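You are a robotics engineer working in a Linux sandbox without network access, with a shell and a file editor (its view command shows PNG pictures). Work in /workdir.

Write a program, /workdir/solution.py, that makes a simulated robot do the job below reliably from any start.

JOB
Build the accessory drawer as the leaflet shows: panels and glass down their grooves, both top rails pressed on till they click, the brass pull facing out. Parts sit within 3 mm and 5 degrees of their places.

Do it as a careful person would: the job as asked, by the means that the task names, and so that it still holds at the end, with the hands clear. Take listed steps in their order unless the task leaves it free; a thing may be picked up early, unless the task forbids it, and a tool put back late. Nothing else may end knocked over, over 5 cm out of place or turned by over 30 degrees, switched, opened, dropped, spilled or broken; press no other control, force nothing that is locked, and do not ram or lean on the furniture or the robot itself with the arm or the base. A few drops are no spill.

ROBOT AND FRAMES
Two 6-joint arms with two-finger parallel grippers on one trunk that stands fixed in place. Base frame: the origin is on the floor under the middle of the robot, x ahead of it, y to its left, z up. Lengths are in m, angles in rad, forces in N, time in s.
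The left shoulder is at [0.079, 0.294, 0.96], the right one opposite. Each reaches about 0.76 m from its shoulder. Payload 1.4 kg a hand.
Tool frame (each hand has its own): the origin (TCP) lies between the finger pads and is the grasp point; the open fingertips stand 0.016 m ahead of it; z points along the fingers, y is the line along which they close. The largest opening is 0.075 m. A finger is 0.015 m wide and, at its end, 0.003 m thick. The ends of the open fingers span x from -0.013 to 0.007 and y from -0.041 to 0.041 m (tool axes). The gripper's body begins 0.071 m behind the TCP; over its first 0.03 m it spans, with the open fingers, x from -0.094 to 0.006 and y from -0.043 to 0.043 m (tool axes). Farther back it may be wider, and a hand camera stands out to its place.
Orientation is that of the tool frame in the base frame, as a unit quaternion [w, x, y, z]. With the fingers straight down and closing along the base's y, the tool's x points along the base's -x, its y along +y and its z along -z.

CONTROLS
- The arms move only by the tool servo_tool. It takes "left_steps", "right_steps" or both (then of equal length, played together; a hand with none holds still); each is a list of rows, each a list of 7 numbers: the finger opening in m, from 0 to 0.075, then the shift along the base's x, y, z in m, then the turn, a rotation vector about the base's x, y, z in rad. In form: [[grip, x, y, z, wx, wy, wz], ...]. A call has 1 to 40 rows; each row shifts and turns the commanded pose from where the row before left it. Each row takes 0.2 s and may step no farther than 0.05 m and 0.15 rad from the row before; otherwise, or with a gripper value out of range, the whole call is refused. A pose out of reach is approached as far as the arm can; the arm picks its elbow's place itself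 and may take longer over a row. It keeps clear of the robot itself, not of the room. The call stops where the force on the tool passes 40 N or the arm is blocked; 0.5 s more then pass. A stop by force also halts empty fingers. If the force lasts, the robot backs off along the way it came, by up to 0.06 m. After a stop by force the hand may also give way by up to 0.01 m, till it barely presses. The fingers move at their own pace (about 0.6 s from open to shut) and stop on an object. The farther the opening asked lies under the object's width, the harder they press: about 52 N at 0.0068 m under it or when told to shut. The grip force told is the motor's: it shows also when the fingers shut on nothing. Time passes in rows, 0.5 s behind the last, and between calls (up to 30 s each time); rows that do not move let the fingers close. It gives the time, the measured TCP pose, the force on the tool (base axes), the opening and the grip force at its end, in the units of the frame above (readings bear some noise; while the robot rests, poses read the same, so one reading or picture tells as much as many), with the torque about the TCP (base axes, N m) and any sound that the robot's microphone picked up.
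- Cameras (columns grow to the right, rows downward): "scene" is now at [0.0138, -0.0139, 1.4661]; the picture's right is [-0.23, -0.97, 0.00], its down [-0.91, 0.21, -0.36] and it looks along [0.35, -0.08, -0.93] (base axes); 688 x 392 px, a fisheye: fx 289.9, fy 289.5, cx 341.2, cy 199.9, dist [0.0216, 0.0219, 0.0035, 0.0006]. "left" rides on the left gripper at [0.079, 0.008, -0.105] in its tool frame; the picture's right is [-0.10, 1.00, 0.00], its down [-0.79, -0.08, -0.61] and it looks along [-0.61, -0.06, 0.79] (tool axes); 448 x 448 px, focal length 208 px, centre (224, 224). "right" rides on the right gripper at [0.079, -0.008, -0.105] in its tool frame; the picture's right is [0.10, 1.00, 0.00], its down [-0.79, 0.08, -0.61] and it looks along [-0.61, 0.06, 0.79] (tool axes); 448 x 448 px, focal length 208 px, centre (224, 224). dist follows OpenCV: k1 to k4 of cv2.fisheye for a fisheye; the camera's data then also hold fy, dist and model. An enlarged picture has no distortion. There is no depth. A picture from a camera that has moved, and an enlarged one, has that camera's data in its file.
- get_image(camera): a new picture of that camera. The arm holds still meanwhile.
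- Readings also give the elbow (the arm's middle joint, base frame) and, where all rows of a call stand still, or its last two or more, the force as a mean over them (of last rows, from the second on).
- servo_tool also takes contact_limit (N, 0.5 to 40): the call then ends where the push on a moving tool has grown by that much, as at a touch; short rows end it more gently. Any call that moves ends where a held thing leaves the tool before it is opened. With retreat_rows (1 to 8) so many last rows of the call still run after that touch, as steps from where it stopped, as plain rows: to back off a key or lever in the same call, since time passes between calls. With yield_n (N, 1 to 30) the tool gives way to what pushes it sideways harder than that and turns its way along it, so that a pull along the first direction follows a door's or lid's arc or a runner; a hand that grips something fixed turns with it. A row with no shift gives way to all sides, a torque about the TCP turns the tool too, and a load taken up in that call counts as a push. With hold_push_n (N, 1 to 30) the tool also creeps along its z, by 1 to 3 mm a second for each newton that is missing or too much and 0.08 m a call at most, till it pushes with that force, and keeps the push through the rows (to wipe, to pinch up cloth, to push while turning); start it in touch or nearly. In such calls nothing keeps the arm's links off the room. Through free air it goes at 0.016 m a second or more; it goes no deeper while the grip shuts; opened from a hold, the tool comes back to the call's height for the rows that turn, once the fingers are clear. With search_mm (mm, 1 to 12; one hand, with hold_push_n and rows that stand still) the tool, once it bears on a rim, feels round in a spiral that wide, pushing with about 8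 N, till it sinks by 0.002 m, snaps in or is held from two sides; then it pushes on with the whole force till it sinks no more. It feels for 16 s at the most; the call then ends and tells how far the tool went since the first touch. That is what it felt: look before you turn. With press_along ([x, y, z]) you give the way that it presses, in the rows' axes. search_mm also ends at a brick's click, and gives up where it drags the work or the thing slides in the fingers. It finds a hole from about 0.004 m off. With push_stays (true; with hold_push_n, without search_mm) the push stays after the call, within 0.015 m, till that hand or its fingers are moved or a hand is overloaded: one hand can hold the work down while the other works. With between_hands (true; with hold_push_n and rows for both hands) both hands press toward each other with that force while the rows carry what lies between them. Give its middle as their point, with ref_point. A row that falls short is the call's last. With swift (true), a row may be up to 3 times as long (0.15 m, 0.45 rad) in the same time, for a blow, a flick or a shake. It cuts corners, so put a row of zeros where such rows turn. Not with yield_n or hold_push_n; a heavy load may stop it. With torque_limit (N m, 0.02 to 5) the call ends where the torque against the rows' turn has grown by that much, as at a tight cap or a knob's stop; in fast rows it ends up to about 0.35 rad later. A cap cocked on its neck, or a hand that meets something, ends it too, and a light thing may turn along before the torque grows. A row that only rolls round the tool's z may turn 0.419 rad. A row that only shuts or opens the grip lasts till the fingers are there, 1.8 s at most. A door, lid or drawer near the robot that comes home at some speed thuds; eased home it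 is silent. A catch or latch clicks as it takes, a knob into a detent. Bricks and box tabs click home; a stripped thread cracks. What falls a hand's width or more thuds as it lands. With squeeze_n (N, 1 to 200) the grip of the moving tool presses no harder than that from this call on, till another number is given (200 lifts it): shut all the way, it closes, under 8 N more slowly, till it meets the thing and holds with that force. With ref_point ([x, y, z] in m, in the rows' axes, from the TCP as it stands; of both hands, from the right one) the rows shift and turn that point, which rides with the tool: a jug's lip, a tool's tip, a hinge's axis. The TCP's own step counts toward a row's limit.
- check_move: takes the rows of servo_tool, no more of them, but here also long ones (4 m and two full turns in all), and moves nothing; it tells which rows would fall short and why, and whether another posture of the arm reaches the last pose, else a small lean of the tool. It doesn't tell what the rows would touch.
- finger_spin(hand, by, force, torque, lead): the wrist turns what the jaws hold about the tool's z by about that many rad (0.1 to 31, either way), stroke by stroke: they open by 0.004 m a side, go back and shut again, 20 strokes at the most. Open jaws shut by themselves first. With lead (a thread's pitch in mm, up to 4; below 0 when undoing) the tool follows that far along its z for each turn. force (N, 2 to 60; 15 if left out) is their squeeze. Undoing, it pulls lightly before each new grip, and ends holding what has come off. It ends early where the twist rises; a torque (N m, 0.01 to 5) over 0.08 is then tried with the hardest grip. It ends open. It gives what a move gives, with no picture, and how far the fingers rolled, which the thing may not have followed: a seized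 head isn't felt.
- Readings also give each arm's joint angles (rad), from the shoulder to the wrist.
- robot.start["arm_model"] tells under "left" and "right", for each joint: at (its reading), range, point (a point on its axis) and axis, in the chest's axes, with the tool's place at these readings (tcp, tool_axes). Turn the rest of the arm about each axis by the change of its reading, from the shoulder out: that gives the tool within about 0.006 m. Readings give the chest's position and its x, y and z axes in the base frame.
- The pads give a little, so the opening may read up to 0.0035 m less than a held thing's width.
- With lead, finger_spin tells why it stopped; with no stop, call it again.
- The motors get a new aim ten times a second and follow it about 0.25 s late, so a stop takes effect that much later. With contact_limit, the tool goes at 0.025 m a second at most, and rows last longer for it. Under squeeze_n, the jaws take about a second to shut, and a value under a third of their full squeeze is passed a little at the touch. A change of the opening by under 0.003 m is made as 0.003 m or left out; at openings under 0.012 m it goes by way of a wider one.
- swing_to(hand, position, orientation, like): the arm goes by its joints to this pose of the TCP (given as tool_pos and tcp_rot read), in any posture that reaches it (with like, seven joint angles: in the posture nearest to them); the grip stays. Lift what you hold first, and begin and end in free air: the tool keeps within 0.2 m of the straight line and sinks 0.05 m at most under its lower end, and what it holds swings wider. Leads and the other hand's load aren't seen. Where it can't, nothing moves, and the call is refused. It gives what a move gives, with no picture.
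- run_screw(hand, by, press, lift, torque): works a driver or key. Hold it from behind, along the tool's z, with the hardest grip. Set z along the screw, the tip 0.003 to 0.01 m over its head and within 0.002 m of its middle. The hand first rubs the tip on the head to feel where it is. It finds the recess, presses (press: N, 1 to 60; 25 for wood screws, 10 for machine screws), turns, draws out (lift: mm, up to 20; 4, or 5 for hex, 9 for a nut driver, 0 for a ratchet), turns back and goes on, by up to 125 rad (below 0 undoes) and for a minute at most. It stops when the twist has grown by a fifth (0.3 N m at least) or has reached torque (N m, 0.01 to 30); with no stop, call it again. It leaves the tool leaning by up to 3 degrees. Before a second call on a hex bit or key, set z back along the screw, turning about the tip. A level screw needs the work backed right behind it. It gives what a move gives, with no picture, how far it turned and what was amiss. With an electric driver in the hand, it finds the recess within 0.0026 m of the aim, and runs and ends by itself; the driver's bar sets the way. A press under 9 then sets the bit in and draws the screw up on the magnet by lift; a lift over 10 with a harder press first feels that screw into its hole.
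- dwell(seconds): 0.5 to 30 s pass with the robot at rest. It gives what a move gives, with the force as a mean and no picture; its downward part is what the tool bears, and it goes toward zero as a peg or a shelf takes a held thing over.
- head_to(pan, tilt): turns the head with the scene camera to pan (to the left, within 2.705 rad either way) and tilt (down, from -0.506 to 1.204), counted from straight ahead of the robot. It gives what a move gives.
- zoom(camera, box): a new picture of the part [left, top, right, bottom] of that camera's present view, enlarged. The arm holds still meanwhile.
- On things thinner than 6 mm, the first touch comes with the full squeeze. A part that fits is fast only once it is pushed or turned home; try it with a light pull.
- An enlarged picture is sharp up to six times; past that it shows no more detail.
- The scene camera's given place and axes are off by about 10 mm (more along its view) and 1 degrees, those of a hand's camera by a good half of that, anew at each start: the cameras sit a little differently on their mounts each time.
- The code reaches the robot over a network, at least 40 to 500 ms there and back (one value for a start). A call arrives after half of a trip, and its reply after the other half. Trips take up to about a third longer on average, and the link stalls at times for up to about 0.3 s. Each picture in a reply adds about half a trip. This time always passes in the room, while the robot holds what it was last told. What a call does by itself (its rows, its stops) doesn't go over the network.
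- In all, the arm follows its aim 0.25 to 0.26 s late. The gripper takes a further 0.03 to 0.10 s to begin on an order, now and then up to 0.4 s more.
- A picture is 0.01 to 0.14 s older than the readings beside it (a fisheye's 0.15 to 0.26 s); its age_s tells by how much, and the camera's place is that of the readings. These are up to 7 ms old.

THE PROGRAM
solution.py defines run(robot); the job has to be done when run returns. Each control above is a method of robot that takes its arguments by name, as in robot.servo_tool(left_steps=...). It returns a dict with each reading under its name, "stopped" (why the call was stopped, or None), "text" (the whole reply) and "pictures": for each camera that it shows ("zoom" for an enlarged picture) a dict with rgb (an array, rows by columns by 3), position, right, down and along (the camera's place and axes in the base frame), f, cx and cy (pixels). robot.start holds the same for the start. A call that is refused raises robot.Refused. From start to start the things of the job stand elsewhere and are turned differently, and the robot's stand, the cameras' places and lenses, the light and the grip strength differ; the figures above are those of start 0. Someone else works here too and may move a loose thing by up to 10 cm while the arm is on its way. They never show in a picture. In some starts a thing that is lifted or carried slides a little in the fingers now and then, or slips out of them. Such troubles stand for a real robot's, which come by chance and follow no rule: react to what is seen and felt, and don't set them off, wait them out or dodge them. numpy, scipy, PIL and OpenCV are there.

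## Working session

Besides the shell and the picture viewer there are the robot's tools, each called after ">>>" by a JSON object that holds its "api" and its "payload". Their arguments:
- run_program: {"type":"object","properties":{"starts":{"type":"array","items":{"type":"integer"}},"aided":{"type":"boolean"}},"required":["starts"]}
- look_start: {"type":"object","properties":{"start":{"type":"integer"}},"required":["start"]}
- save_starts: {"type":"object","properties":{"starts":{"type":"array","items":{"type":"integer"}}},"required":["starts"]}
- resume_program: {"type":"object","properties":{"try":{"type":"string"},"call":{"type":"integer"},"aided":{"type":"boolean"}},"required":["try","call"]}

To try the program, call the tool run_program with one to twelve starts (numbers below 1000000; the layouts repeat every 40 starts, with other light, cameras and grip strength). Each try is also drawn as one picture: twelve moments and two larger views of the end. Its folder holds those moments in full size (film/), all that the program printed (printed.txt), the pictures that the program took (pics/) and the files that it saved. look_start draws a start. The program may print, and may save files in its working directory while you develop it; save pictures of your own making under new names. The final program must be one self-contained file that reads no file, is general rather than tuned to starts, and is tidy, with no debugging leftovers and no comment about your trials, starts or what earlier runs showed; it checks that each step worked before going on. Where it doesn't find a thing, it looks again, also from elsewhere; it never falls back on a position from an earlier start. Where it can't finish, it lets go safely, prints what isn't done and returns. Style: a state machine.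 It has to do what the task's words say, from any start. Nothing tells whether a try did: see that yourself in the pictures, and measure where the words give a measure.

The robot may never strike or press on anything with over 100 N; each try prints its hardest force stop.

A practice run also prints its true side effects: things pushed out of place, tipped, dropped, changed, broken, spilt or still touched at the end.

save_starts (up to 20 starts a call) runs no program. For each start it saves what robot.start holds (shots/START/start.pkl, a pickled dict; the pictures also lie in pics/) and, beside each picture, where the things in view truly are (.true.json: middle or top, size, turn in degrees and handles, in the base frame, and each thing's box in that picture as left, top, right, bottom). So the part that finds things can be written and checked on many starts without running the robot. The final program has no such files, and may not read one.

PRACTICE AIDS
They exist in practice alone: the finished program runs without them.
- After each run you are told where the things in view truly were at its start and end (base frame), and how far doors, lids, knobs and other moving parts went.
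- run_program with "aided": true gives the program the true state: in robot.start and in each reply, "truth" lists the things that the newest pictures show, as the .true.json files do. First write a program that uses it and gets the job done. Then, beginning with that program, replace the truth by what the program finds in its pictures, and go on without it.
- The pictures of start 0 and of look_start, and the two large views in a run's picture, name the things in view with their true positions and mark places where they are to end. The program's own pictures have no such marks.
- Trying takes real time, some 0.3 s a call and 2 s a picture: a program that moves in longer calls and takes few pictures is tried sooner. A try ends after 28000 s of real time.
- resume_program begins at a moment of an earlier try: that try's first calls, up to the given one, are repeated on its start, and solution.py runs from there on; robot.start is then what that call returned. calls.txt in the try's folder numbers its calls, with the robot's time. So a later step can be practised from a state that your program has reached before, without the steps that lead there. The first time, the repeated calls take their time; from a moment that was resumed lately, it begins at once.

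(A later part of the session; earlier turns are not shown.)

```bash
cd /workdir && ls src dev runs | head -100 && wc -l src/*.py && cat dev/mk
```

```text
dev:
at.py
atconf.py
bench.py
c1.pkl
c2.pkl
calls.py
cases.py
cmp.py
conf
conf1.py
conf2.py
drop.py
e1.py
e2.py
e3.py
e4.py
e5.py
e6.py
e7.py
e8.py
e9.py
ed.py
elbows.py
ends.py
enters.py
fallen.py
fault.py
feas.py
fing.py
flip.py
fliptest.py
fpics.py
g1.py
g2.py
g3.py
geo.py
hook.py
kin.py
looks.py
mk
mkpull.py
mont.py
moved.py
ovsets.py
path.py
pic.py
pics.py
pseudo.py
pulldim.py
pullfind.py
pullseq.py
pullsets.pkl
pullsim.py
pulltest.py
reach.py
rec.py
recov.py
replay.py
seg.sh
selfc.py
simplan.py
snap.py
snaps
solution_033.py
src_026
src_032
src_033
src_035
src_037
src_038
src_039
src_before_handover
t1.py
tools.py
track.py
verify.py

runs:
004_start2
005_start2
006_start2
007_start2
008_start0
008_start14
008_start38
008_start7
009_start41
009_start42
009_start43
009_start44
009_start45
009_start46
009_start48
009_start49
009_start50
009_start51
009_start52
009_start54
010_start5
   353 src/a_geom.py
   390 src/b_vision.py
   201 src/c_arm.py
   528 src/d_world.py
   129 src/e_move.py
   449 src/f_plan.py
   368 src/g_job.py
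  2418 total
#!/bin/sh
cd /workdir; cat src/*.py dev/rec.py dev/hook.py $@ > solution.py; python3 -m pyflakes solution.py 2>/dev/null; python3 -c "import runpy; runpy.run_path('solution.py')"
```

```bash
cd /workdir && cat src/f_plan.py
```

```text
# ---------------------------------------------------------------- planning

def pinches():
    """Tool poses with the fingertips at the origin, and a cost for how they lean."""
    return [(spot(0, 0, 6 * abs(np.sin(lean * DEG)), flip) @ pose(tool_turn(0, lean * DEG)) @ spot(0, 0, -16),
             (lean / 25) ** 2) for lean, flip in product(range(-28, 50, 7), (0, 180))]


class Grasps:
    """Tool poses in a thing's frame: as the fingers come to it, and once they have shut on it."""
    SPAN = {Panel: 60, Rail: 90, Pull: 15}
    STYLES = {  # height of the fingertips in mm, roll and skew against the part in degrees, cost
        Panel: [(6, 0, 0, 0)],
        Rail: [(-4.2, 0, 0, 0), (-1, 0, 0, 3), (2.3, 0, 0, 10), (-4.2, 0, 25, 6), (-4.2, 0, -25, 6)],
        Pull: [(-2.5, 0, 0, 0), (-1, 0, 0, 0.5), (-1, -5, 0, 2), (1, -5, 0, 5)]}

    def __init__(self, *rows):
        self.take, self.hold, self.width, gape, self.cost = map(np.array, zip(*rows))
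        self.opening = self.width + gape

    def like(self, frame, task):
        """Which grasps, on a thing in this pose, turn the hand much as in that transfer."""
        return ((frame @ self.take) * (task.origin @ task.take))[:, :3, :3].sum((1, 2)) > 1 + 2 * np.cos(18 * DEG)

    @classmethod
    def from_above(cls, part):
        span, (length, width, height) = cls.SPAN[type(part)], 2 * part.shape.half
        gape = 0.024 if isinstance(part, Panel) else 0.015
        for tool, cost in pinches():
            for along, (tips, roll, skew, extra) in product(range(-span, span + 1, 15), cls.STYLES[type(part)]):
                yield (spot(along, 0, tips, skew) @ pose(rot_x(roll * DEG)) @ tool, spot(along, 0, tips) @ tool,
                       width, gape, cost + extra + (along / min(35, 0.7 * span)) ** 2)
            for along in (0, 30, -30) * isinstance(part, Rail):
                on_its_side = pose(rot_x(-90 * DEG)) @ spot(along, 0, 0) @ tool
                yield on_its_side, on_its_side, height, gape, cost + 8 + abs(along) / 30
        for roll, heading in product(range(0, 360, 6), (90, -90) * isinstance(part, Pull)):
            endwise = pose(rot_x(roll * DEG) @ tool_turn(heading * DEG, 0)) @ spot(0, 0, -12)
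            yield endwise, endwise, length, gape, 8

    @staticmethod
    def across(panel):
        """From a face, with the fingers on the two long edges, or one of them in the glass's notch."""
        length, thickness, height = panel.shape.half / MM
        alongs = [0] + [way * along for along in np.arange(35, length - 9, 12) for way in (1, -1)]
        depths = [(6, 0), (2.5, 1), (-0.3, 3), (-1.6, 5)]
        for (tool, cost), face, along, (under, extra) in product(pinches(), (90, -90), alongs, depths):
            cut = NOTCH * (panel.shape.clear and not along)
            hold = spot(0, 0, -cut / 2) @ pose(rot_x(face * DEG)) @ spot(along, 0, -thickness - under) @ tool
            yield hold @ spot(0, 0, -1.5), hold, (2 * height - cut) * MM, 0.012, cost + extra + (along / 60) ** 2

    @staticmethod
    def behind(panel, way):
        """With the fingers at one end, to push the panel along its length."""
        length, thickness, _ = panel.shape.half / MM
        for (tool, cost), face, tips in product(pinches(), (90, -90), (-4, 0.5)):
            take, hold = (pose(rot_x(face * DEG)) @ spot(-way * (length + gap), 0, tips - thickness) @ tool for gap in (24, 8))
            yield take, hold, 0.03, 0, cost

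    @staticmethod
    def at_rim(part, sides, alongs=(0,)):
        """By the faces, from the edges that lie so many degrees round from the top one."""
        for (tool, cost), side, along in product(pinches(), sides, alongs):
            hold = pose(rot_y(side * DEG)) @ shift(along, 0, part.shape.half[0 if side % 180 else 2] - part.DEPTH) @ tool
            yield hold, hold, 2 * part.shape.half[1], 0.028, cost + (along / 0.06) ** 2

    @staticmethod
    def on_drawer(with_back):
        places = [(spot(x, y, 60, yaw), 0.022) for x in (-139, 139) for y in (-99, 99) for yaw in (0, 90)]
        places += [(spot(x, 99, 60), 0.008) for x in (-70, 0, 70)] * with_back
        for (place, width), (tool, cost) in product(places, pinches()):
            yield place @ tool, place @ tool, width, 0.02, cost


class Transfer:
    """One hand takes a thing with one grasp to a goal on the drawer or on the board, or else to the other hand."""

    def __init__(self, thing, arm, grasps, index, base=None, goal=None, entry=0.0):
        self.thing, self.arm, self.index, self.base, self.goal, self.entry = thing, arm, index, base, goal, entry
        self.origin = thing.world
        self.along_fingers = thing.fallen or thing.parent is not None
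        self.setbacks, self.lookouts, self.giver = 0, [], None
        self.take, self.hold = grasps.take[index], grasps.hold[index]
        self.width, self.opening = grasps.width[index], min(grasps.opening[index], WIDEST)

    def over_thing(self, height):
        return drawn_back(self.thing.world @ self.take, height, self.along_fingers)

    def over_goal(self, height):
        return raised(self.base.world @ self.goal, height)

    @property
    def can_turn_back(self):
        return self.base is not None and (self.giver is None or self.thing.rack is not None)

    def turn_back(self, board):
        """Make the part's rack, or the place that it came from, the goal."""
        self.base, self.goal, self.entry = board, self.thing.rack, RACK_TOP * MM
        if self.goal is None:
            self.goal, self.entry = inv(board.world) @ self.origin, 0.0

    @property
    def entered(self):
        return self.base is not None and self.thing.in_guides(self.over_goal(0), self.entry)

    @property
    def gripped(self):
        return max(self.width - 3.5 * MM, self.width / 4) < self.arm.opening < self.width + 1.5 * MM


class Push(Transfer):
    """The fingers shove the thing to its goal without shutting on it."""


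class Planner:
    """Chooses hands, grasps and places from what the arms can reach."""
    EXTRA_MOVE, HOPELESS = 5.0, 60.0
    WALLS = Shape([block(-150, 150, -110, 110, 0, POST_TOP + 12)])

    def __init__(self, world):
        self.world = world
        self.grasps = {part: Grasps(*Grasps.from_above(part)) for part in world.parts}
        self.picks = {}
        self.drags = 0

    def crowding(self, arm, tools, openings, obstacles):
        """A cost that grows as the gripper nears the obstacles."""
        cost = np.zeros(len(tools))
        for opening in np.unique(openings):
            hull, same = arm.hull(opening), openings == opening
            free = clearance(apply(tools[same], hull), obstacles, 0.08 * np.maximum(-hull[:, 2] - 0.01, 0), 0.02)
            tips = np.vstack([hull[hull[:, 2] > 0] + np.array([x, y, 0]) * MM for x in (-5, 5) for y in (-3, 3)])
            tight = clearance(apply(tools[same], tips), obstacles, 0, 0.01) < -2 * MM
            cramped = (0.03 - clearance(apply(tools[same], hull), [self.world.trunk], 0, 0.03)) / 0.005
            cost[same] = np.where(free > -0.5 * MM, 2.0 * tight + cramped ** 2 + np.maximum(1.5 - free / MM, 0), np.inf)
        return cost

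    def access_costs(self, part, arm, frame, holds, *apart, grasps=None):
        """Cost of having the hand at each of these grasps while the part rests in this pose."""
        grasps, tools = grasps or self.grasps[part], frame @ holds
        cost = arm.strain(tools) + np.minimum(arm.strain(drawn_back(tools, 0.04, part.fallen)), 30) / 2
        usable = np.isfinite(cost)
        others = self.world.obstacles(part, *apart)
        cost[usable] += self.crowding(arm, tools[usable], grasps.opening[usable], others + [Body(part.shape, None, frame)])
        cost[usable] += self.crowding(arm, tools[usable], grasps.width[usable], others)
        return cost

    @staticmethod
    def discouragement(part, arm, grasps):
        """What grasps cost more because such ones failed where the part now lies."""
        return 3 * sum(grasps.like(part.world, task) for task in part.failures_here() if task.arm is arm) ** 2

    def pick_costs(self, part, arm, *apart):
        """Cost of taking the part where it lies, with each grasp."""
        if (part, arm, apart) not in self.picks:
            grasps = self.grasps[part]
            access = self.access_costs(part, arm, part.world, grasps.take, *apart) if part.found else 0
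            self.picks[part, arm, apart] = grasps.cost + access + self.discouragement(part, arm, grasps)
        return self.picks[part, arm, apart]

    def least_pick(self, part, *apart):
        return min(self.pick_costs(part, arm, *apart).min(initial=self.HOPELESS) for arm in self.world.arms)

    def hindered(self, part, drawers):
        """For each pose of the drawer, whether its walls would be in the way of all good grasps on the part."""
        grasps, drawer = self.grasps[part], self.world.drawer
        limit = self.least_pick(part, drawer) + self.EXTRA_MOVE
        hands = np.array([apply(part.world @ grasps.take[k], arm.hull(grasps.opening[k])[::5]) for arm in self.world.arms
                          for k in np.flatnonzero(self.pick_costs(part, arm, drawer) < limit)] or [part.hull])
        walls = [[Body(self.WALLS, None, frame)] for frame in drawers]
        return np.array([clearance(part.hull, wall, 0, 0.1) < 0.09 and clearance(hands, wall).max() < 0.008 for wall in walls])

    def teeters(self, part):
        """Whether the part hangs over the board's edge, from where it may topple."""
        board = self.world.board
        return isinstance(part, Pull) and (abs(inv(board.world) @ part.world)[:2, 3] > board.shape.half[:2]).any()

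    def seat_costs(self, part, arm, seat, drawers):
        """Cost of each grasp for setting the part into this seat, for each pose of the drawer."""
        world, grasps = self.world, self.grasps[part]
        around = [Body(world.drawer.shape), Body(part.shape, None, seat)]
        around += [Body(other.shape, None, place) for other in world.parts[:world.parts.index(part)] for place in other.seats]
        usable = np.isfinite(self.crowding(arm, seat @ grasps.hold, grasps.opening, around))
        tools = drawers[:, None] @ (seat @ grasps.hold[usable])
        cost = np.full((len(drawers), len(usable)), np.inf)
        cost[:, usable] = arm.strain(tools) + arm.strain(raised(tools, part.ENTRY + 0.016))
        return cost + 2 * np.maximum(grasps.cost - 3, 0)

    def effort(self, part, seat, drawers):
        """Least cost of seating the part, at once or after a change of grasp, for each pose of the drawer."""
        best = np.full(len(drawers), self.HOPELESS)
        for arm, turn in product(self.world.arms, part.TURNS):
            picks = self.grasps[part].cost if part.fallen else self.pick_costs(part, arm, self.world.drawer)
            if np.isfinite(picks).any():
                seats = self.seat_costs(part, arm, seat @ turn, drawers)
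                best = np.minimum(best, (picks + seats).min(1))
                if not isinstance(part, Panel):
                    best = np.minimum(best, picks.min() + self.EXTRA_MOVE + (self.grasps[part].cost + seats).min(1))
        return best

    def shared_efforts(self, part, drawers):
        """For each free seat that the part may take, the effort for it and for its twin."""
        seats = self.world.free_seats(part)
        twins = [other for other in self.world.to_do if other.seats is part.seats and other is not part]
        return np.array([self.effort(part, seat, drawers) + sum(self.effort(twin, rest, drawers) for twin in twins)
                         for seat, rest in zip(seats, seats[::-1])])

    def to_seat(self, part, seats):
        """The cheapest transfer of the part to one of these seats, after its cost."""
        drawer, best = self.world.drawer, (np.inf, None)
        for arm, seat in product(self.world.arms, seats):
            cost = self.pick_costs(part, arm) + self.seat_costs(part, arm, seat, drawer.world[None])[0]
            if cost.min() < best[0]:
                best = cost.min(), Transfer(part, arm, self.grasps[part], cost.argmin(), drawer, seat, part.ENTRY)
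        return best

    def free_places(self, part):
        """Level poses on the board at which the part would lie clear of everything."""
        world, half = self.world, part.shape.half
        places = np.array([spot(side * x, y, 0, yaw) for side in (-1, 1) for x in range(230, 420, 30)
                           for y in range(-135, 136, 30) for yaw in range(0, 360, 30)])
        length, width = half[:2] / MM + [12, 22]
        outline = points_along([((-length, y, 4), (length, y, 4)) for y in np.linspace(-width, width, 13)], 5)[0]
        spots = abs(apply(places, outline))
        places = places[(spots[..., 0].min(1) > 0.195) & (spots.max(1) < [0.45, 0.18, 1]).all(1)]
        return places[clearance(apply(world.board.world @ places, outline), world.obstacles(part)) > 0]

    def to_board(self, part, seats, drawer):
        """The best transfer to a free place from which the part is easy to seat, after its cost."""
        world, grasps, best = self.world, self.grasps[part], (np.inf, None)
        places = self.free_places(part)
        uprights = world.board.world @ places @ part.resting(part.RESTS[0][0])
        for arm in world.arms:
            later = grasps.cost + np.min([self.seat_costs(part, arm, seat @ turn, drawer[None])[0]
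                                          for seat, turn in product(seats, part.TURNS)], 0).clip(0, 20)
            onward = (later + arm.strain(uprights[:, None] @ grasps.hold)).min(1) + norm((uprights - part.world)[:, :3, 3])
            for roll, extra in part.RESTS[:3] if part.world[2, 2] > 0.5 else part.RESTS:
                picks, goals = self.pick_costs(part, arm) + extra + self.EXTRA_MOVE, places @ part.resting(roll)
                rough = onward + (picks + arm.strain((world.board.world @ goals)[:, None] @ grasps.hold)).min(1)
                for k in np.argsort(rough)[:min(8, np.isfinite(rough).sum())]:
                    now = picks + self.access_costs(part, arm, world.board.world @ goals[k], grasps.hold)
                    cost = now.min() + (later + self.access_costs(part, arm, uprights[k], grasps.hold)).min()
                    if cost < best[0]:
                        best = cost, Transfer(part, arm, grasps, now.argmin(), world.board, goals[k])
        return best

    def cheapest(self, kind, part, grasps, costs_for, *goal):
        """The cheapest transfer of this kind for either hand, after its cost; grasps that failed here cost more."""
        options = []
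        for arm in self.world.arms:
            cost = grasps.cost + costs_for(arm) + self.discouragement(part, arm, grasps)
            options.append((cost.min(), kind(part, arm, grasps, cost.argmin(), *goal)))
        return min(options, key=lambda option: option[0])

    def pick_up(self, panel):
        """Ways to take up a lying panel, or to push it out to where the fingers have room, each after its cost."""
        world, alongs = self.world, np.linspace(-1, 1, 7) * (panel.shape.half[0] - 0.015)
        anyhow = Grasps(*Grasps.across(panel), *Grasps.at_rim(panel, (90, -90)), *Grasps.at_rim(panel, (0, 180), alongs))

        def access(grasps, frame):
            return lambda arm: self.access_costs(panel, arm, frame, grasps.take, grasps=grasps)

        yield self.cheapest(Transfer, panel, anyhow, access(anyhow, panel.world))
        for way in (1, -1):
            behind = Grasps(*Grasps.behind(panel, way))
            for distance in np.arange(0.02, 0.11, 0.015):
                frame = panel.world @ shift(way * distance)
                goal = inv(world.board.world) @ frame
                gaps = clearance(apply(np.array([frame, panel.world]), panel.shape.hull), world.obstacles(panel))
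                if gaps[0] < min(gaps[1], 0) - 3 * MM or not -0.08 < goal[1, 3] < 0.11:
                    break
                later = min((anyhow.cost + access(anyhow, frame)(arm)).min() for arm in world.arms)
                cost, push = self.cheapest(Push, panel, behind, lambda arm: sum(access(behind, at)(arm) for at in (panel.world, frame)) / 2,
                                           world.board, goal)
                yield cost + later + self.EXTRA_MOVE + 20 * distance, push

    def turn_over(self, rail):
        """The transfer that takes a rail near one end, for the other hand to take it from the other face."""
        world, grasps = self.world, Grasps(*Grasps.at_rim(rail, (0,), (0.06, -0.06)))

        def costs_for(arm):
            onward = min(self.seat_costs(rail, world.other(arm), seat @ turn, world.drawer.world[None]).min()
                         for seat, turn in product(world.free_seats(rail), rail.TURNS))
            return self.access_costs(rail, arm, rail.world, grasps.take, grasps=grasps) + min(onward, 2 * self.EXTRA_MOVE)

        cost, transfer = self.cheapest(Transfer, rail, grasps, costs_for)
        return transfer if np.isfinite(cost) else None

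    def next_holds(self, held):
        """Transfers with which the free hand could go on with a held part, each after its cost."""
        world, part, arm = self.world, held.thing, self.world.other(held.arm)
        grasps, options = self.grasps[part], []
        for seat, turn in product(world.free_seats(part), part.TURNS):
            cost = grasps.cost + self.seat_costs(part, arm, seat @ turn, world.drawer.world[None])[0]
            options += [(cost[k], Transfer(part, arm, grasps, k, world.drawer, seat @ turn, part.ENTRY)) for k in np.argsort(cost)[:25]]
        if not held.giver:
            ends = Grasps(*Grasps.at_rim(part, (90, -90)))
            options += [(cost + 2 * self.EXTRA_MOVE, Transfer(part, arm, ends, k)) for k, cost in enumerate(ends.cost)]
        return [(cost, task) for cost, task in options if cost < self.HOPELESS
                and clearance(apply(task.over_thing(0), arm.hull(task.opening)), held.arm.bodies[:4]) > 0.015]

    def handovers(self, held):
        """Poses in which to hold the part out, each with the other hand's transfer, the best first."""
        world, part, giver, taker = self.world, held.thing, held.arm, self.world.other(held.arm)
        angles = list(product(range(0, 360, 20), range(-60, 61, 20), range(0, 360, 20)))
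        turns = np.array([pose(turn) for turn in Rotation.from_euler('ZYX', angles, degrees=True).as_matrix()])
        frames = np.concatenate([shift(*place) @ turns for place in product((0.36, 0.44, 0.52), (-0.08, 0, 0.08), (0.94, 1.01))])
        frames = frames[giver.strain(frames @ inv(part.local)) < 4]
        gives, options = frames @ inv(part.local), self.next_holds(held)
        effort = giver.strain(gives) + 10 * norm((frames - world.board.world)[:, :3, 3])
        costs = np.array([cost + effort + taker.strain(frames @ task.take) + taker.strain(frames @ task.take @ shift(z=-0.07))
                          for cost, task in options]).ravel()
        for index in np.argsort(costs)[:min(400, np.isfinite(costs).sum())]:
            task, k = options[index // len(frames)][1], index % len(frames)
            tools = {giver: gives[k], taker: frames[k] @ task.take @ shift(z=-0.035)}
            giving, taking = (arm.posed(arm.solve(tool)) for arm, tool in tools.items())
            points = np.vstack([body.hull for body in giving[:4] + giving[5:] + taking[:4] + taking[5:]] + [apply(frames[k], part.shape.hull)])
            if (all(arm.elbow_is_out(tool) for arm, tool in tools.items()) and clearance(points, world.obstacles(part)) > 0.04
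                    and clearance(np.vstack([body.hull for body in taking]), giving) > 0.025):
                task.giver = held
                yield gives[k], task

    def drawer_paths(self):
        """Ways to slide the drawer between the racks and to turn it there, in the board's frame."""
        start = inv(self.world.board.world) @ self.world.drawer.world
        for y, way in product((25, 0, -25, -50), (1, -1)):
            middle = spot(0, y, 0, yaw_of(start) / DEG)
            shares = np.linspace(0, 1, int(norm((middle - start)[:3, 3]) / 0.015) + 2)
            yield np.array([between(start, middle, share) for share in shares]
                           + [middle @ spot(0, 0, 0, way * turn) for turn in range(6, 181, 6)])

    def best_drawer_path(self, loose, hemmed_in):
        """The path after which the rest of the job is easiest, and the loose parts in its way."""
        world, best = self.world, (np.inf, None, [])
        paths = list(self.drawer_paths())
        firsts = {id(part.seats): part for part in world.to_do[::-1]}.values()
        efforts = sum(self.shared_efforts(part, world.board.world @ np.concatenate(paths)).min(0) for part in firsts)
        outline = Shape([block(-158, 158, -118, 118, 4, 5)]).hull
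        for path, effort in zip(paths, np.split(efforts, np.cumsum([len(path) for path in paths]))):
            spots, steps = apply(world.board.world @ path, outline), np.arange(len(path))
            free = clearance(spots, world.obstacles(world.drawer, *loose))
            blocked = np.cumsum(free < min(free[0], 0)) > 0
            met = [(np.cumsum(clearance(spots, [part]) < 0.005) * steps > 0)
                   | self.hindered(part, world.board.world @ path) | self.teeters(part) for part in loose]
            clearing = sum(hit * (self.EXTRA_MOVE + self.least_pick(part) - self.least_pick(part, world.drawer))
                           for part, hit in zip(loose, met))
            clearing += 600 * (0.1 - clearance(spots, hemmed_in, 0, 0.1)) + 100 * (0.04 - clearance(spots, [world.trunk], 0, 0.04))
            slight = np.array([near(path[0], frame, 5, 10) for frame in path])
            moving = (steps > 0) * (self.EXTRA_MOVE * 2 ** max(self.drags - 3, 0) + self.HOPELESS * slight) + 0.15 * steps
            cost = np.where(blocked, np.inf, effort + clearing + moving)
            end = cost.argmin()
            if cost[end] < best[0]:
                best = cost[end], path[:end + 1], [part for part, hit in zip(loose, met) if hit[end]]
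        return best[1:]

    def drag_along(self, path):
        """The transfer that takes the drawer farthest along the path."""
        world, options = self.world, []
        grasps = Grasps(*Grasps.on_drawer(world.parts[0].done))
        for arm in world.arms:
            tools = (world.board.world @ path)[:, None] @ grasps.hold
            strain = np.maximum.accumulate(arm.strain(tools) + arm.strain(raised(tools, 0.05)) / 2)
            usable = np.flatnonzero(strain[1] < 6)
            usable = usable[np.isfinite(self.crowding(arm, tools[0, usable], grasps.opening[usable], world.obstacles()))]
            failed = sum((grasps.like(world.drawer.world, task) for task in world.drawer.failures), 0 * grasps.cost)
            for k in usable:
                free = clearance(apply(tools[:, k], arm.hull(grasps.opening[k])), world.obstacles(world.drawer))
                count = np.cumprod((strain[:, k] < 6) & (free > min(0.012, free[0] - MM))).sum()
                if count > 1:
                    cost = grasps.cost[k] + 3 * failed[k] ** 2 + strain[count - 1, k] - count + self.EXTRA_MOVE * (count < len(path))
                    options.append((cost, Transfer(world.drawer, arm, grasps, k, world.board, path[:count])))
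        return min(options, key=lambda option: option[0])[1] if options else None

    def make_room(self, *hemmed_in):
        """A transfer after which the drawer stands better or can be moved, or None."""
        loose = [part for part in self.world.to_do if part.found and not isinstance(part, Panel) and len(part.failures) < 3]
        path, in_the_way = self.best_drawer_path(loose, hemmed_in)
        while in_the_way:
            part = in_the_way[0]
            transfer = self.to_board(part, part.seats, self.world.board.world @ path[-1])[1]
            if transfer:
                return transfer
            loose.remove(part)
            path, in_the_way = self.best_drawer_path(loose, hemmed_in)
        self.drags += len(path) > 1
        return self.drag_along(path) if len(path) > 1 else None

    def next_transfer(self):
        """What to move next, or None if there is no way."""
        world, self.picks = self.world, {}
        part, drawer = world.to_do[0], world.drawer.world
        if part.overturned:
            return self.turn_over(part)
        for seat, turn in product(world.free_seats(part), part.TURNS):
            if part.in_guides(drawer @ seat @ turn, part.ENTRY):
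                return self.to_seat(part, [seat @ turn])[1]
        efforts = self.shared_efforts(part, drawer[None])[:, 0]
        if part is world.parts[0] or max(efforts.min(), self.least_pick(part) * (not part.fallen)) > 2 * self.EXTRA_MOVE:
            transfer = self.make_room()
            if transfer:
                return transfer
        seat = world.free_seats(part)[efforts.argmin()]
        options = [self.to_seat(part, seat @ part.TURNS)]
        if options[0][0] > self.EXTRA_MOVE and not isinstance(part, Panel):
            options.append(self.to_board(part, [seat], drawer))
        if options[0][0] > (4 * self.EXTRA_MOVE if part.fallen else self.HOPELESS) and isinstance(part, Panel):
            options += self.pick_up(part)
        return min(options, key=lambda option: option[0])[1] or self.make_room(part)

    def lookouts(self, transfer):
        """Poses from which the free hand sees the part's ends meet their guides, the best first."""
        world, worker, part = self.world, transfer.arm, transfer.thing
        arm, head = world.other(worker), world.head.world[:3, 3]
        frames = [transfer.over_goal(height) for height in (transfer.entry, 0, transfer.entry + 0.05)]
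        busy = [worker.posed(worker.within_reach(frame @ transfer.hold)) for frame in frames]
        ends = apply(frames[0], part.ends)
        around = np.vstack([block(-15, 15, -15, 15, -35, 25) * MM + end for end in ends])

        def sight(eye, bodies):
            rays = (ends - eye) / norm(ends - eye)[:, None]
            seen = ~ray_hits(eye, ends, np.concatenate([body.planes for body in bodies]), 1.0, -0.008)
            return seen[:, None, None] * (np.eye(3) - rays[:, :, None] * rays[:, None])

        options = []
        for heading, dip, distance, aside, roll in product(range(0, 360, 15), (12, 22, 32, 42, 52),
                                                           (0.25, 0.3, 0.37, 0.45, 0.55), (0, 20, -20), (0, 60, -60)):
            way = tool_turn(heading * DEG, (90 - dip) * DEG)[:, 2]
            turn = rot(roll * DEG * way) @ tool_turn((heading + aside) * DEG, (75 - dip) * DEG)
            eye = ends.mean(0) - distance * way
            tool = pose(turn, eye - turn @ arm.camera.local[:3, 3])
            strain, seen = arm.strain(tool), apply(inv(tool @ arm.camera.local), ends)
            if strain < 3 and (abs(seen[:, :2]) < 0.9 * seen[:, 2:]).all() and arm.elbow_is_out(tool):
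                bodies = arm.posed(arm.solve(tool))
                sights = sight(head, busy[0] + bodies) + sight(eye, busy[0] + bodies[2:4]) * 0.5 / distance + 0.05 * np.eye(3)
                broadside = abs(frames[0][:2, 1] @ rot_z(heading * DEG)[:2, 0])
                blur = np.sqrt(np.trace(inv(sights), axis1=1, axis2=2)).sum()
                awkward = 0.1 * strain + (distance < 0.3) + 0.5 * bool(aside) + bool(roll)
                behind_arm = ray_hits(eye, around, np.concatenate([link.planes for link in bodies[4:6]])).mean()
                used = sum(near(tool, other, 30, 90) for other in transfer.lookouts)
                end_on = np.interp(broadside, (0, 0.4, 0.8, 1), (4, 0.6, 0, 0.3))
                options.append((blur + end_on + awkward + 15 * behind_arm + 3 * used, tool, bodies))
        others = sum(busy, worker.bodies) + [Body(part.shape, None, frame) for frame in frames] + world.obstacles()
        cramped = []
        for _, tool, bodies in sorted(options, key=lambda option: option[0]):
            free = clearance(np.vstack([body.hull for body in bodies[:4] + bodies[5:]]), others)
            if free > 0.045:
                yield tool
            elif free > 0.03:
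                cramped.append(tool)
        yield from cramped
```

```bash
cd /workdir && cat dev/pullsim.py && cat dev/simplan.py && grep -n "class Pull" -A45 src/d_world.py && grep -n "def resting" -A14 src/d_world.py
```

```text
# end stage: the pull lies anywhere, on its side or upside down; count the planner's moves till it is seated
exec(open('/workdir/dev/tools.py').read())
import warnings; warnings.simplefilter('ignore')
for s in range(int(sys.argv[1]),int(sys.argv[2])):
    rng=np.random.default_rng(s)
    w=true_world(s%40); w.head.local=pose(place=(0.02,0,1.47)); P=Planner(w); out=[]; t=time.time()
    for a in w.arms:
        a.tool=a.tool_at(a.rest_angles); a.predict()
        for l,f in zip(a.links,a.joint_frames(a.rest_angles)[1:]): l.local=f
    w.drawer.local=w.board.world@spot(0,-25,0,rng.choice([-36,-36,0,42,-66])); P.drags=1
    for p,k in zip(w.parts[:6],(0,0,1,0,0,1)): p.parent,p.local,p.done,p.found=w.drawer,p.seats[k],True,True
    pull=w.parts[-1]
    while True:
        roll=rng.choice([90,-95,180]); x,y=rng.uniform(-420,420),rng.uniform(-200,120)
        pull.local=w.board.world@spot(x,y,-8*(y<-170),rng.uniform(0,360))@pull.resting(roll)
        if clearance(pull.hull,w.obstacles(pull))>-0.0005: break
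    while w.to_do and len(out)<8:
        T=P.next_transfer()
        if T is None: out.append('FAIL'); break
        tag=T.arm.name[0].upper()
        if T.thing is w.drawer: out.append('DRAG'); w.drawer.local=w.board.world@T.goal[-1]
        elif T.base is w.board:
            r=np.degrees(np.arctan2(T.goal[2,1],T.goal[2,2])); out.append('%s%.0f'%(tag,r))
            pull.local=w.board.world@flat_pose(*T.goal[:2,3],yaw_of(T.goal),0)@pull.resting(16 if abs(r)<60 else 90 if r>0 else -95)
        else: out.append('seat'+tag); pull.done=True
    print(s,'(%.0f %.0f r%d)'%(x,y,roll),' '.join(out),'%.0fs'%(time.time()-t),flush=True)
# plans the whole job on the true layouts, teleporting things
exec(open('/workdir/dev/tools.py').read())
for s in [int(a) for a in sys.argv[1:]] or range(40):
    w=true_world(s); w.head.local=pose(place=(0.02,0,1.47)); P=Planner(w); out=[]; t=time.time()
    for a in w.arms:
        a.tool=a.tool_at(a.rest_angles); a.predict()
        for l,f in zip(a.links,a.joint_frames(a.rest_angles)[1:]): l.local=f
    while w.to_do and len(out)<14:
        T=P.next_transfer()
        if T is None: out.append('FAIL '+w.to_do[0].name); break
        lean=np.degrees(np.arcsin(-T.hold[2,0])); tag=T.arm.name[0].upper()
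        if T.thing is w.drawer:
            out.append('DRAG%s %.0f>%.0f,y%.0f(l%.0f)'%(tag,yaw_of(T.goal[0])/DEG,yaw_of(T.goal[-1])/DEG,T.goal[-1][1,3]/MM,lean)); w.drawer.local=w.board.world@T.goal[-1]
        elif T.base is w.board:
            out.append('STAGE%s %s(%.1f)'%(tag,T.thing.name[-4:],P.pick_costs(T.thing,T.arm)[T.index])); T.thing.local=w.board.world@T.goal
        else:
            c=P.pick_costs(T.thing,T.arm)[T.index]+P.seat_costs(T.thing,T.arm,T.goal,w.drawer.world[None])[0,T.index]
            for f,sg in zip(T.arm.fingers,(1,-1)): f.local=shift(y=sg*T.width/2)
            lo=next(P.lookouts(T),None)
            out.append('%s%.1f/%s'%(tag,c,'NO' if lo is None else '%.0f'%(100*norm((lo@w.other(T.arm).camera.local-T.over_goal(0))[:2,3])))); T.thing.parent=w.drawer; T.thing.local=T.goal; T.thing.done=True; T.thing.found=True
    print(s,' '.join(out),'%.0fs'%(time.time()-t),flush=True)
161:class Pull(Part):
162-    DOUBT = spread([7, 3, 5], [4, 4, 4])
163-    TILTS = [(yaw, 0, roll) for yaw in (0, 180) for roll in (4, 16, 32, 90, -90, 180)]
164-    RESTS = [(16, 0), (38, 2), (-22, 2), (105, 25), (-108, 25)]
165-    DEPTH, ENTRY, PLAY = 0.012, 0.0144, np.array([1.2, 0.7]) * MM
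166-    TURNS = [np.eye(4)]
167-    SURE = 0.45
168-
169-    @staticmethod
170-    def brassy(colours):
171-        """Brass is a deeper yellow than wood."""
172-        red, green, blue = np.moveaxis(colours + 10, -1, 0)
173-        return (np.log(green / blue * np.sqrt(green / red)) / 0.25 - 1.1).clip(0, 1)
174-
175-    def likeness(self, colours):
176-        """The pull's top may glint white."""
177-        return np.maximum(self.brassy(colours), (colours[..., 1] / 20 - 11).clip(0, 1))
178-
179-    def cues(self, plan):
180-        return self.likeness(plan.colour), [(-15, 0), (15, 0)]
181-
182-    def lookalikes(self):
183-        return [self.world @ HALF_TURN]
184-
185-    def colour_suits(self, view):
186-        middle, rim = view.colours(self, 0.7), view.colours(self, 1)
187-        return 0.4 + min(0.6, self.likeness(middle).mean(), 8 * self.brassy(rim).mean())
188-
189-
190-def drawer_parts():
191-    """The parts in the leaflet's order."""
192-    level = FLOOR_TOP + PANEL_HALF
193-    sides = [spot(x, 0, level, 90) for x in (139, -139)]
194-    rails = [spot(x, 0, POST_TOP + 6, 90) for x in (139, -139)]
195-    return [Panel('back panel', panel_shape(133), [spot(0, 99, level)], spot(280, 0, PANEL_HALF, 90)),
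196-            Panel('first side panel', panel_shape(93), sides, spot(-215, 30, PANEL_HALF, 90)),
197-            Panel('second side panel', panel_shape(93), sides, spot(-280, 30, PANEL_HALF, 90)),
198-            Panel('glass pane', glass_shape(), [spot(0, -99, level)], spot(215, 0, PANEL_HALF, 90)),
199-            Rail('first top rail', rail_shape(), rails),
200-            Rail('second top rail', rail_shape(), rails),
201-            Pull('brass pull', pull_shape(), [spot(0, -105.9, level + PANEL_HALF - 11.4)])]
202-
203-
204-class World:
205-    """Takes pictures, and keeps the poses of the hands and of all things up to date."""
206-    AREA = ((0.16, 0.8), (-0.8, 0.65))
95:    def resting(self, roll):
96-        """The part's pose when it touches a level plane, rolled by so many degrees."""
97-        frame = pose(rot_x(roll * DEG))
98-        return raised(frame, -apply(frame, self.shape.hull)[:, 2].min())
99-
100-    def failures_here(self):
101-        return [task for task in self.failures if near(task.origin, self.world, 360, 30)]
102-
103-
104-class Panel(Part):
105-    DOUBT = spread([2, 0.3, 1.5], [6, 4, 0.5])
106-    TILTS = [(0, 0, 0), (0, 0, 6), (0, 0, -6)]
107-    DEPTH, ENTRY, PLAY = 0.03, 0.072, np.array([1.0, 0.8]) * MM
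108-    MOUTH = 0.007
109-    SURE = 0.6
--
293:    def resting_pose(self, part, frames, doubt, views):
294-        """Fit the part, and slide it along the line of sight until it rests on something; returns its support."""
295-        support = self.best_pose(part, frames, doubt, views)
296-        if isinstance(part, Pull) and support < 0.65 and part.colour_suits(views[0]) > 0.7:
297-            self.best_pose(part, [part.world] + part.tilted(part.world), doubt, views)
298-        if part.lookalikes():
299-            support = self.best_pose(part, [part.world] + part.lookalikes(), doubt / 9, views)
300-        sight = (part.world - views[0].camera.world)[:3, 3]
301-        steps = np.arange(-25, 15, 0.25)[:, None] * MM * sight / norm(sight)
302-        gaps = clearance(part.hull + steps[:, None], self.obstacles(part))
303-        if isinstance(part, Panel):
304-            sunk = -MM - clearance(part.hull + steps[:, None], [self.table] + self.marks())
305-            gaps = np.maximum(sunk, gaps - 6 * MM).clip(0)
306-        misfit = abs(gaps) + 0.15 * norm(steps)
307-        part.local = shift(*steps[misfit.argmin()]) @ part.local
```

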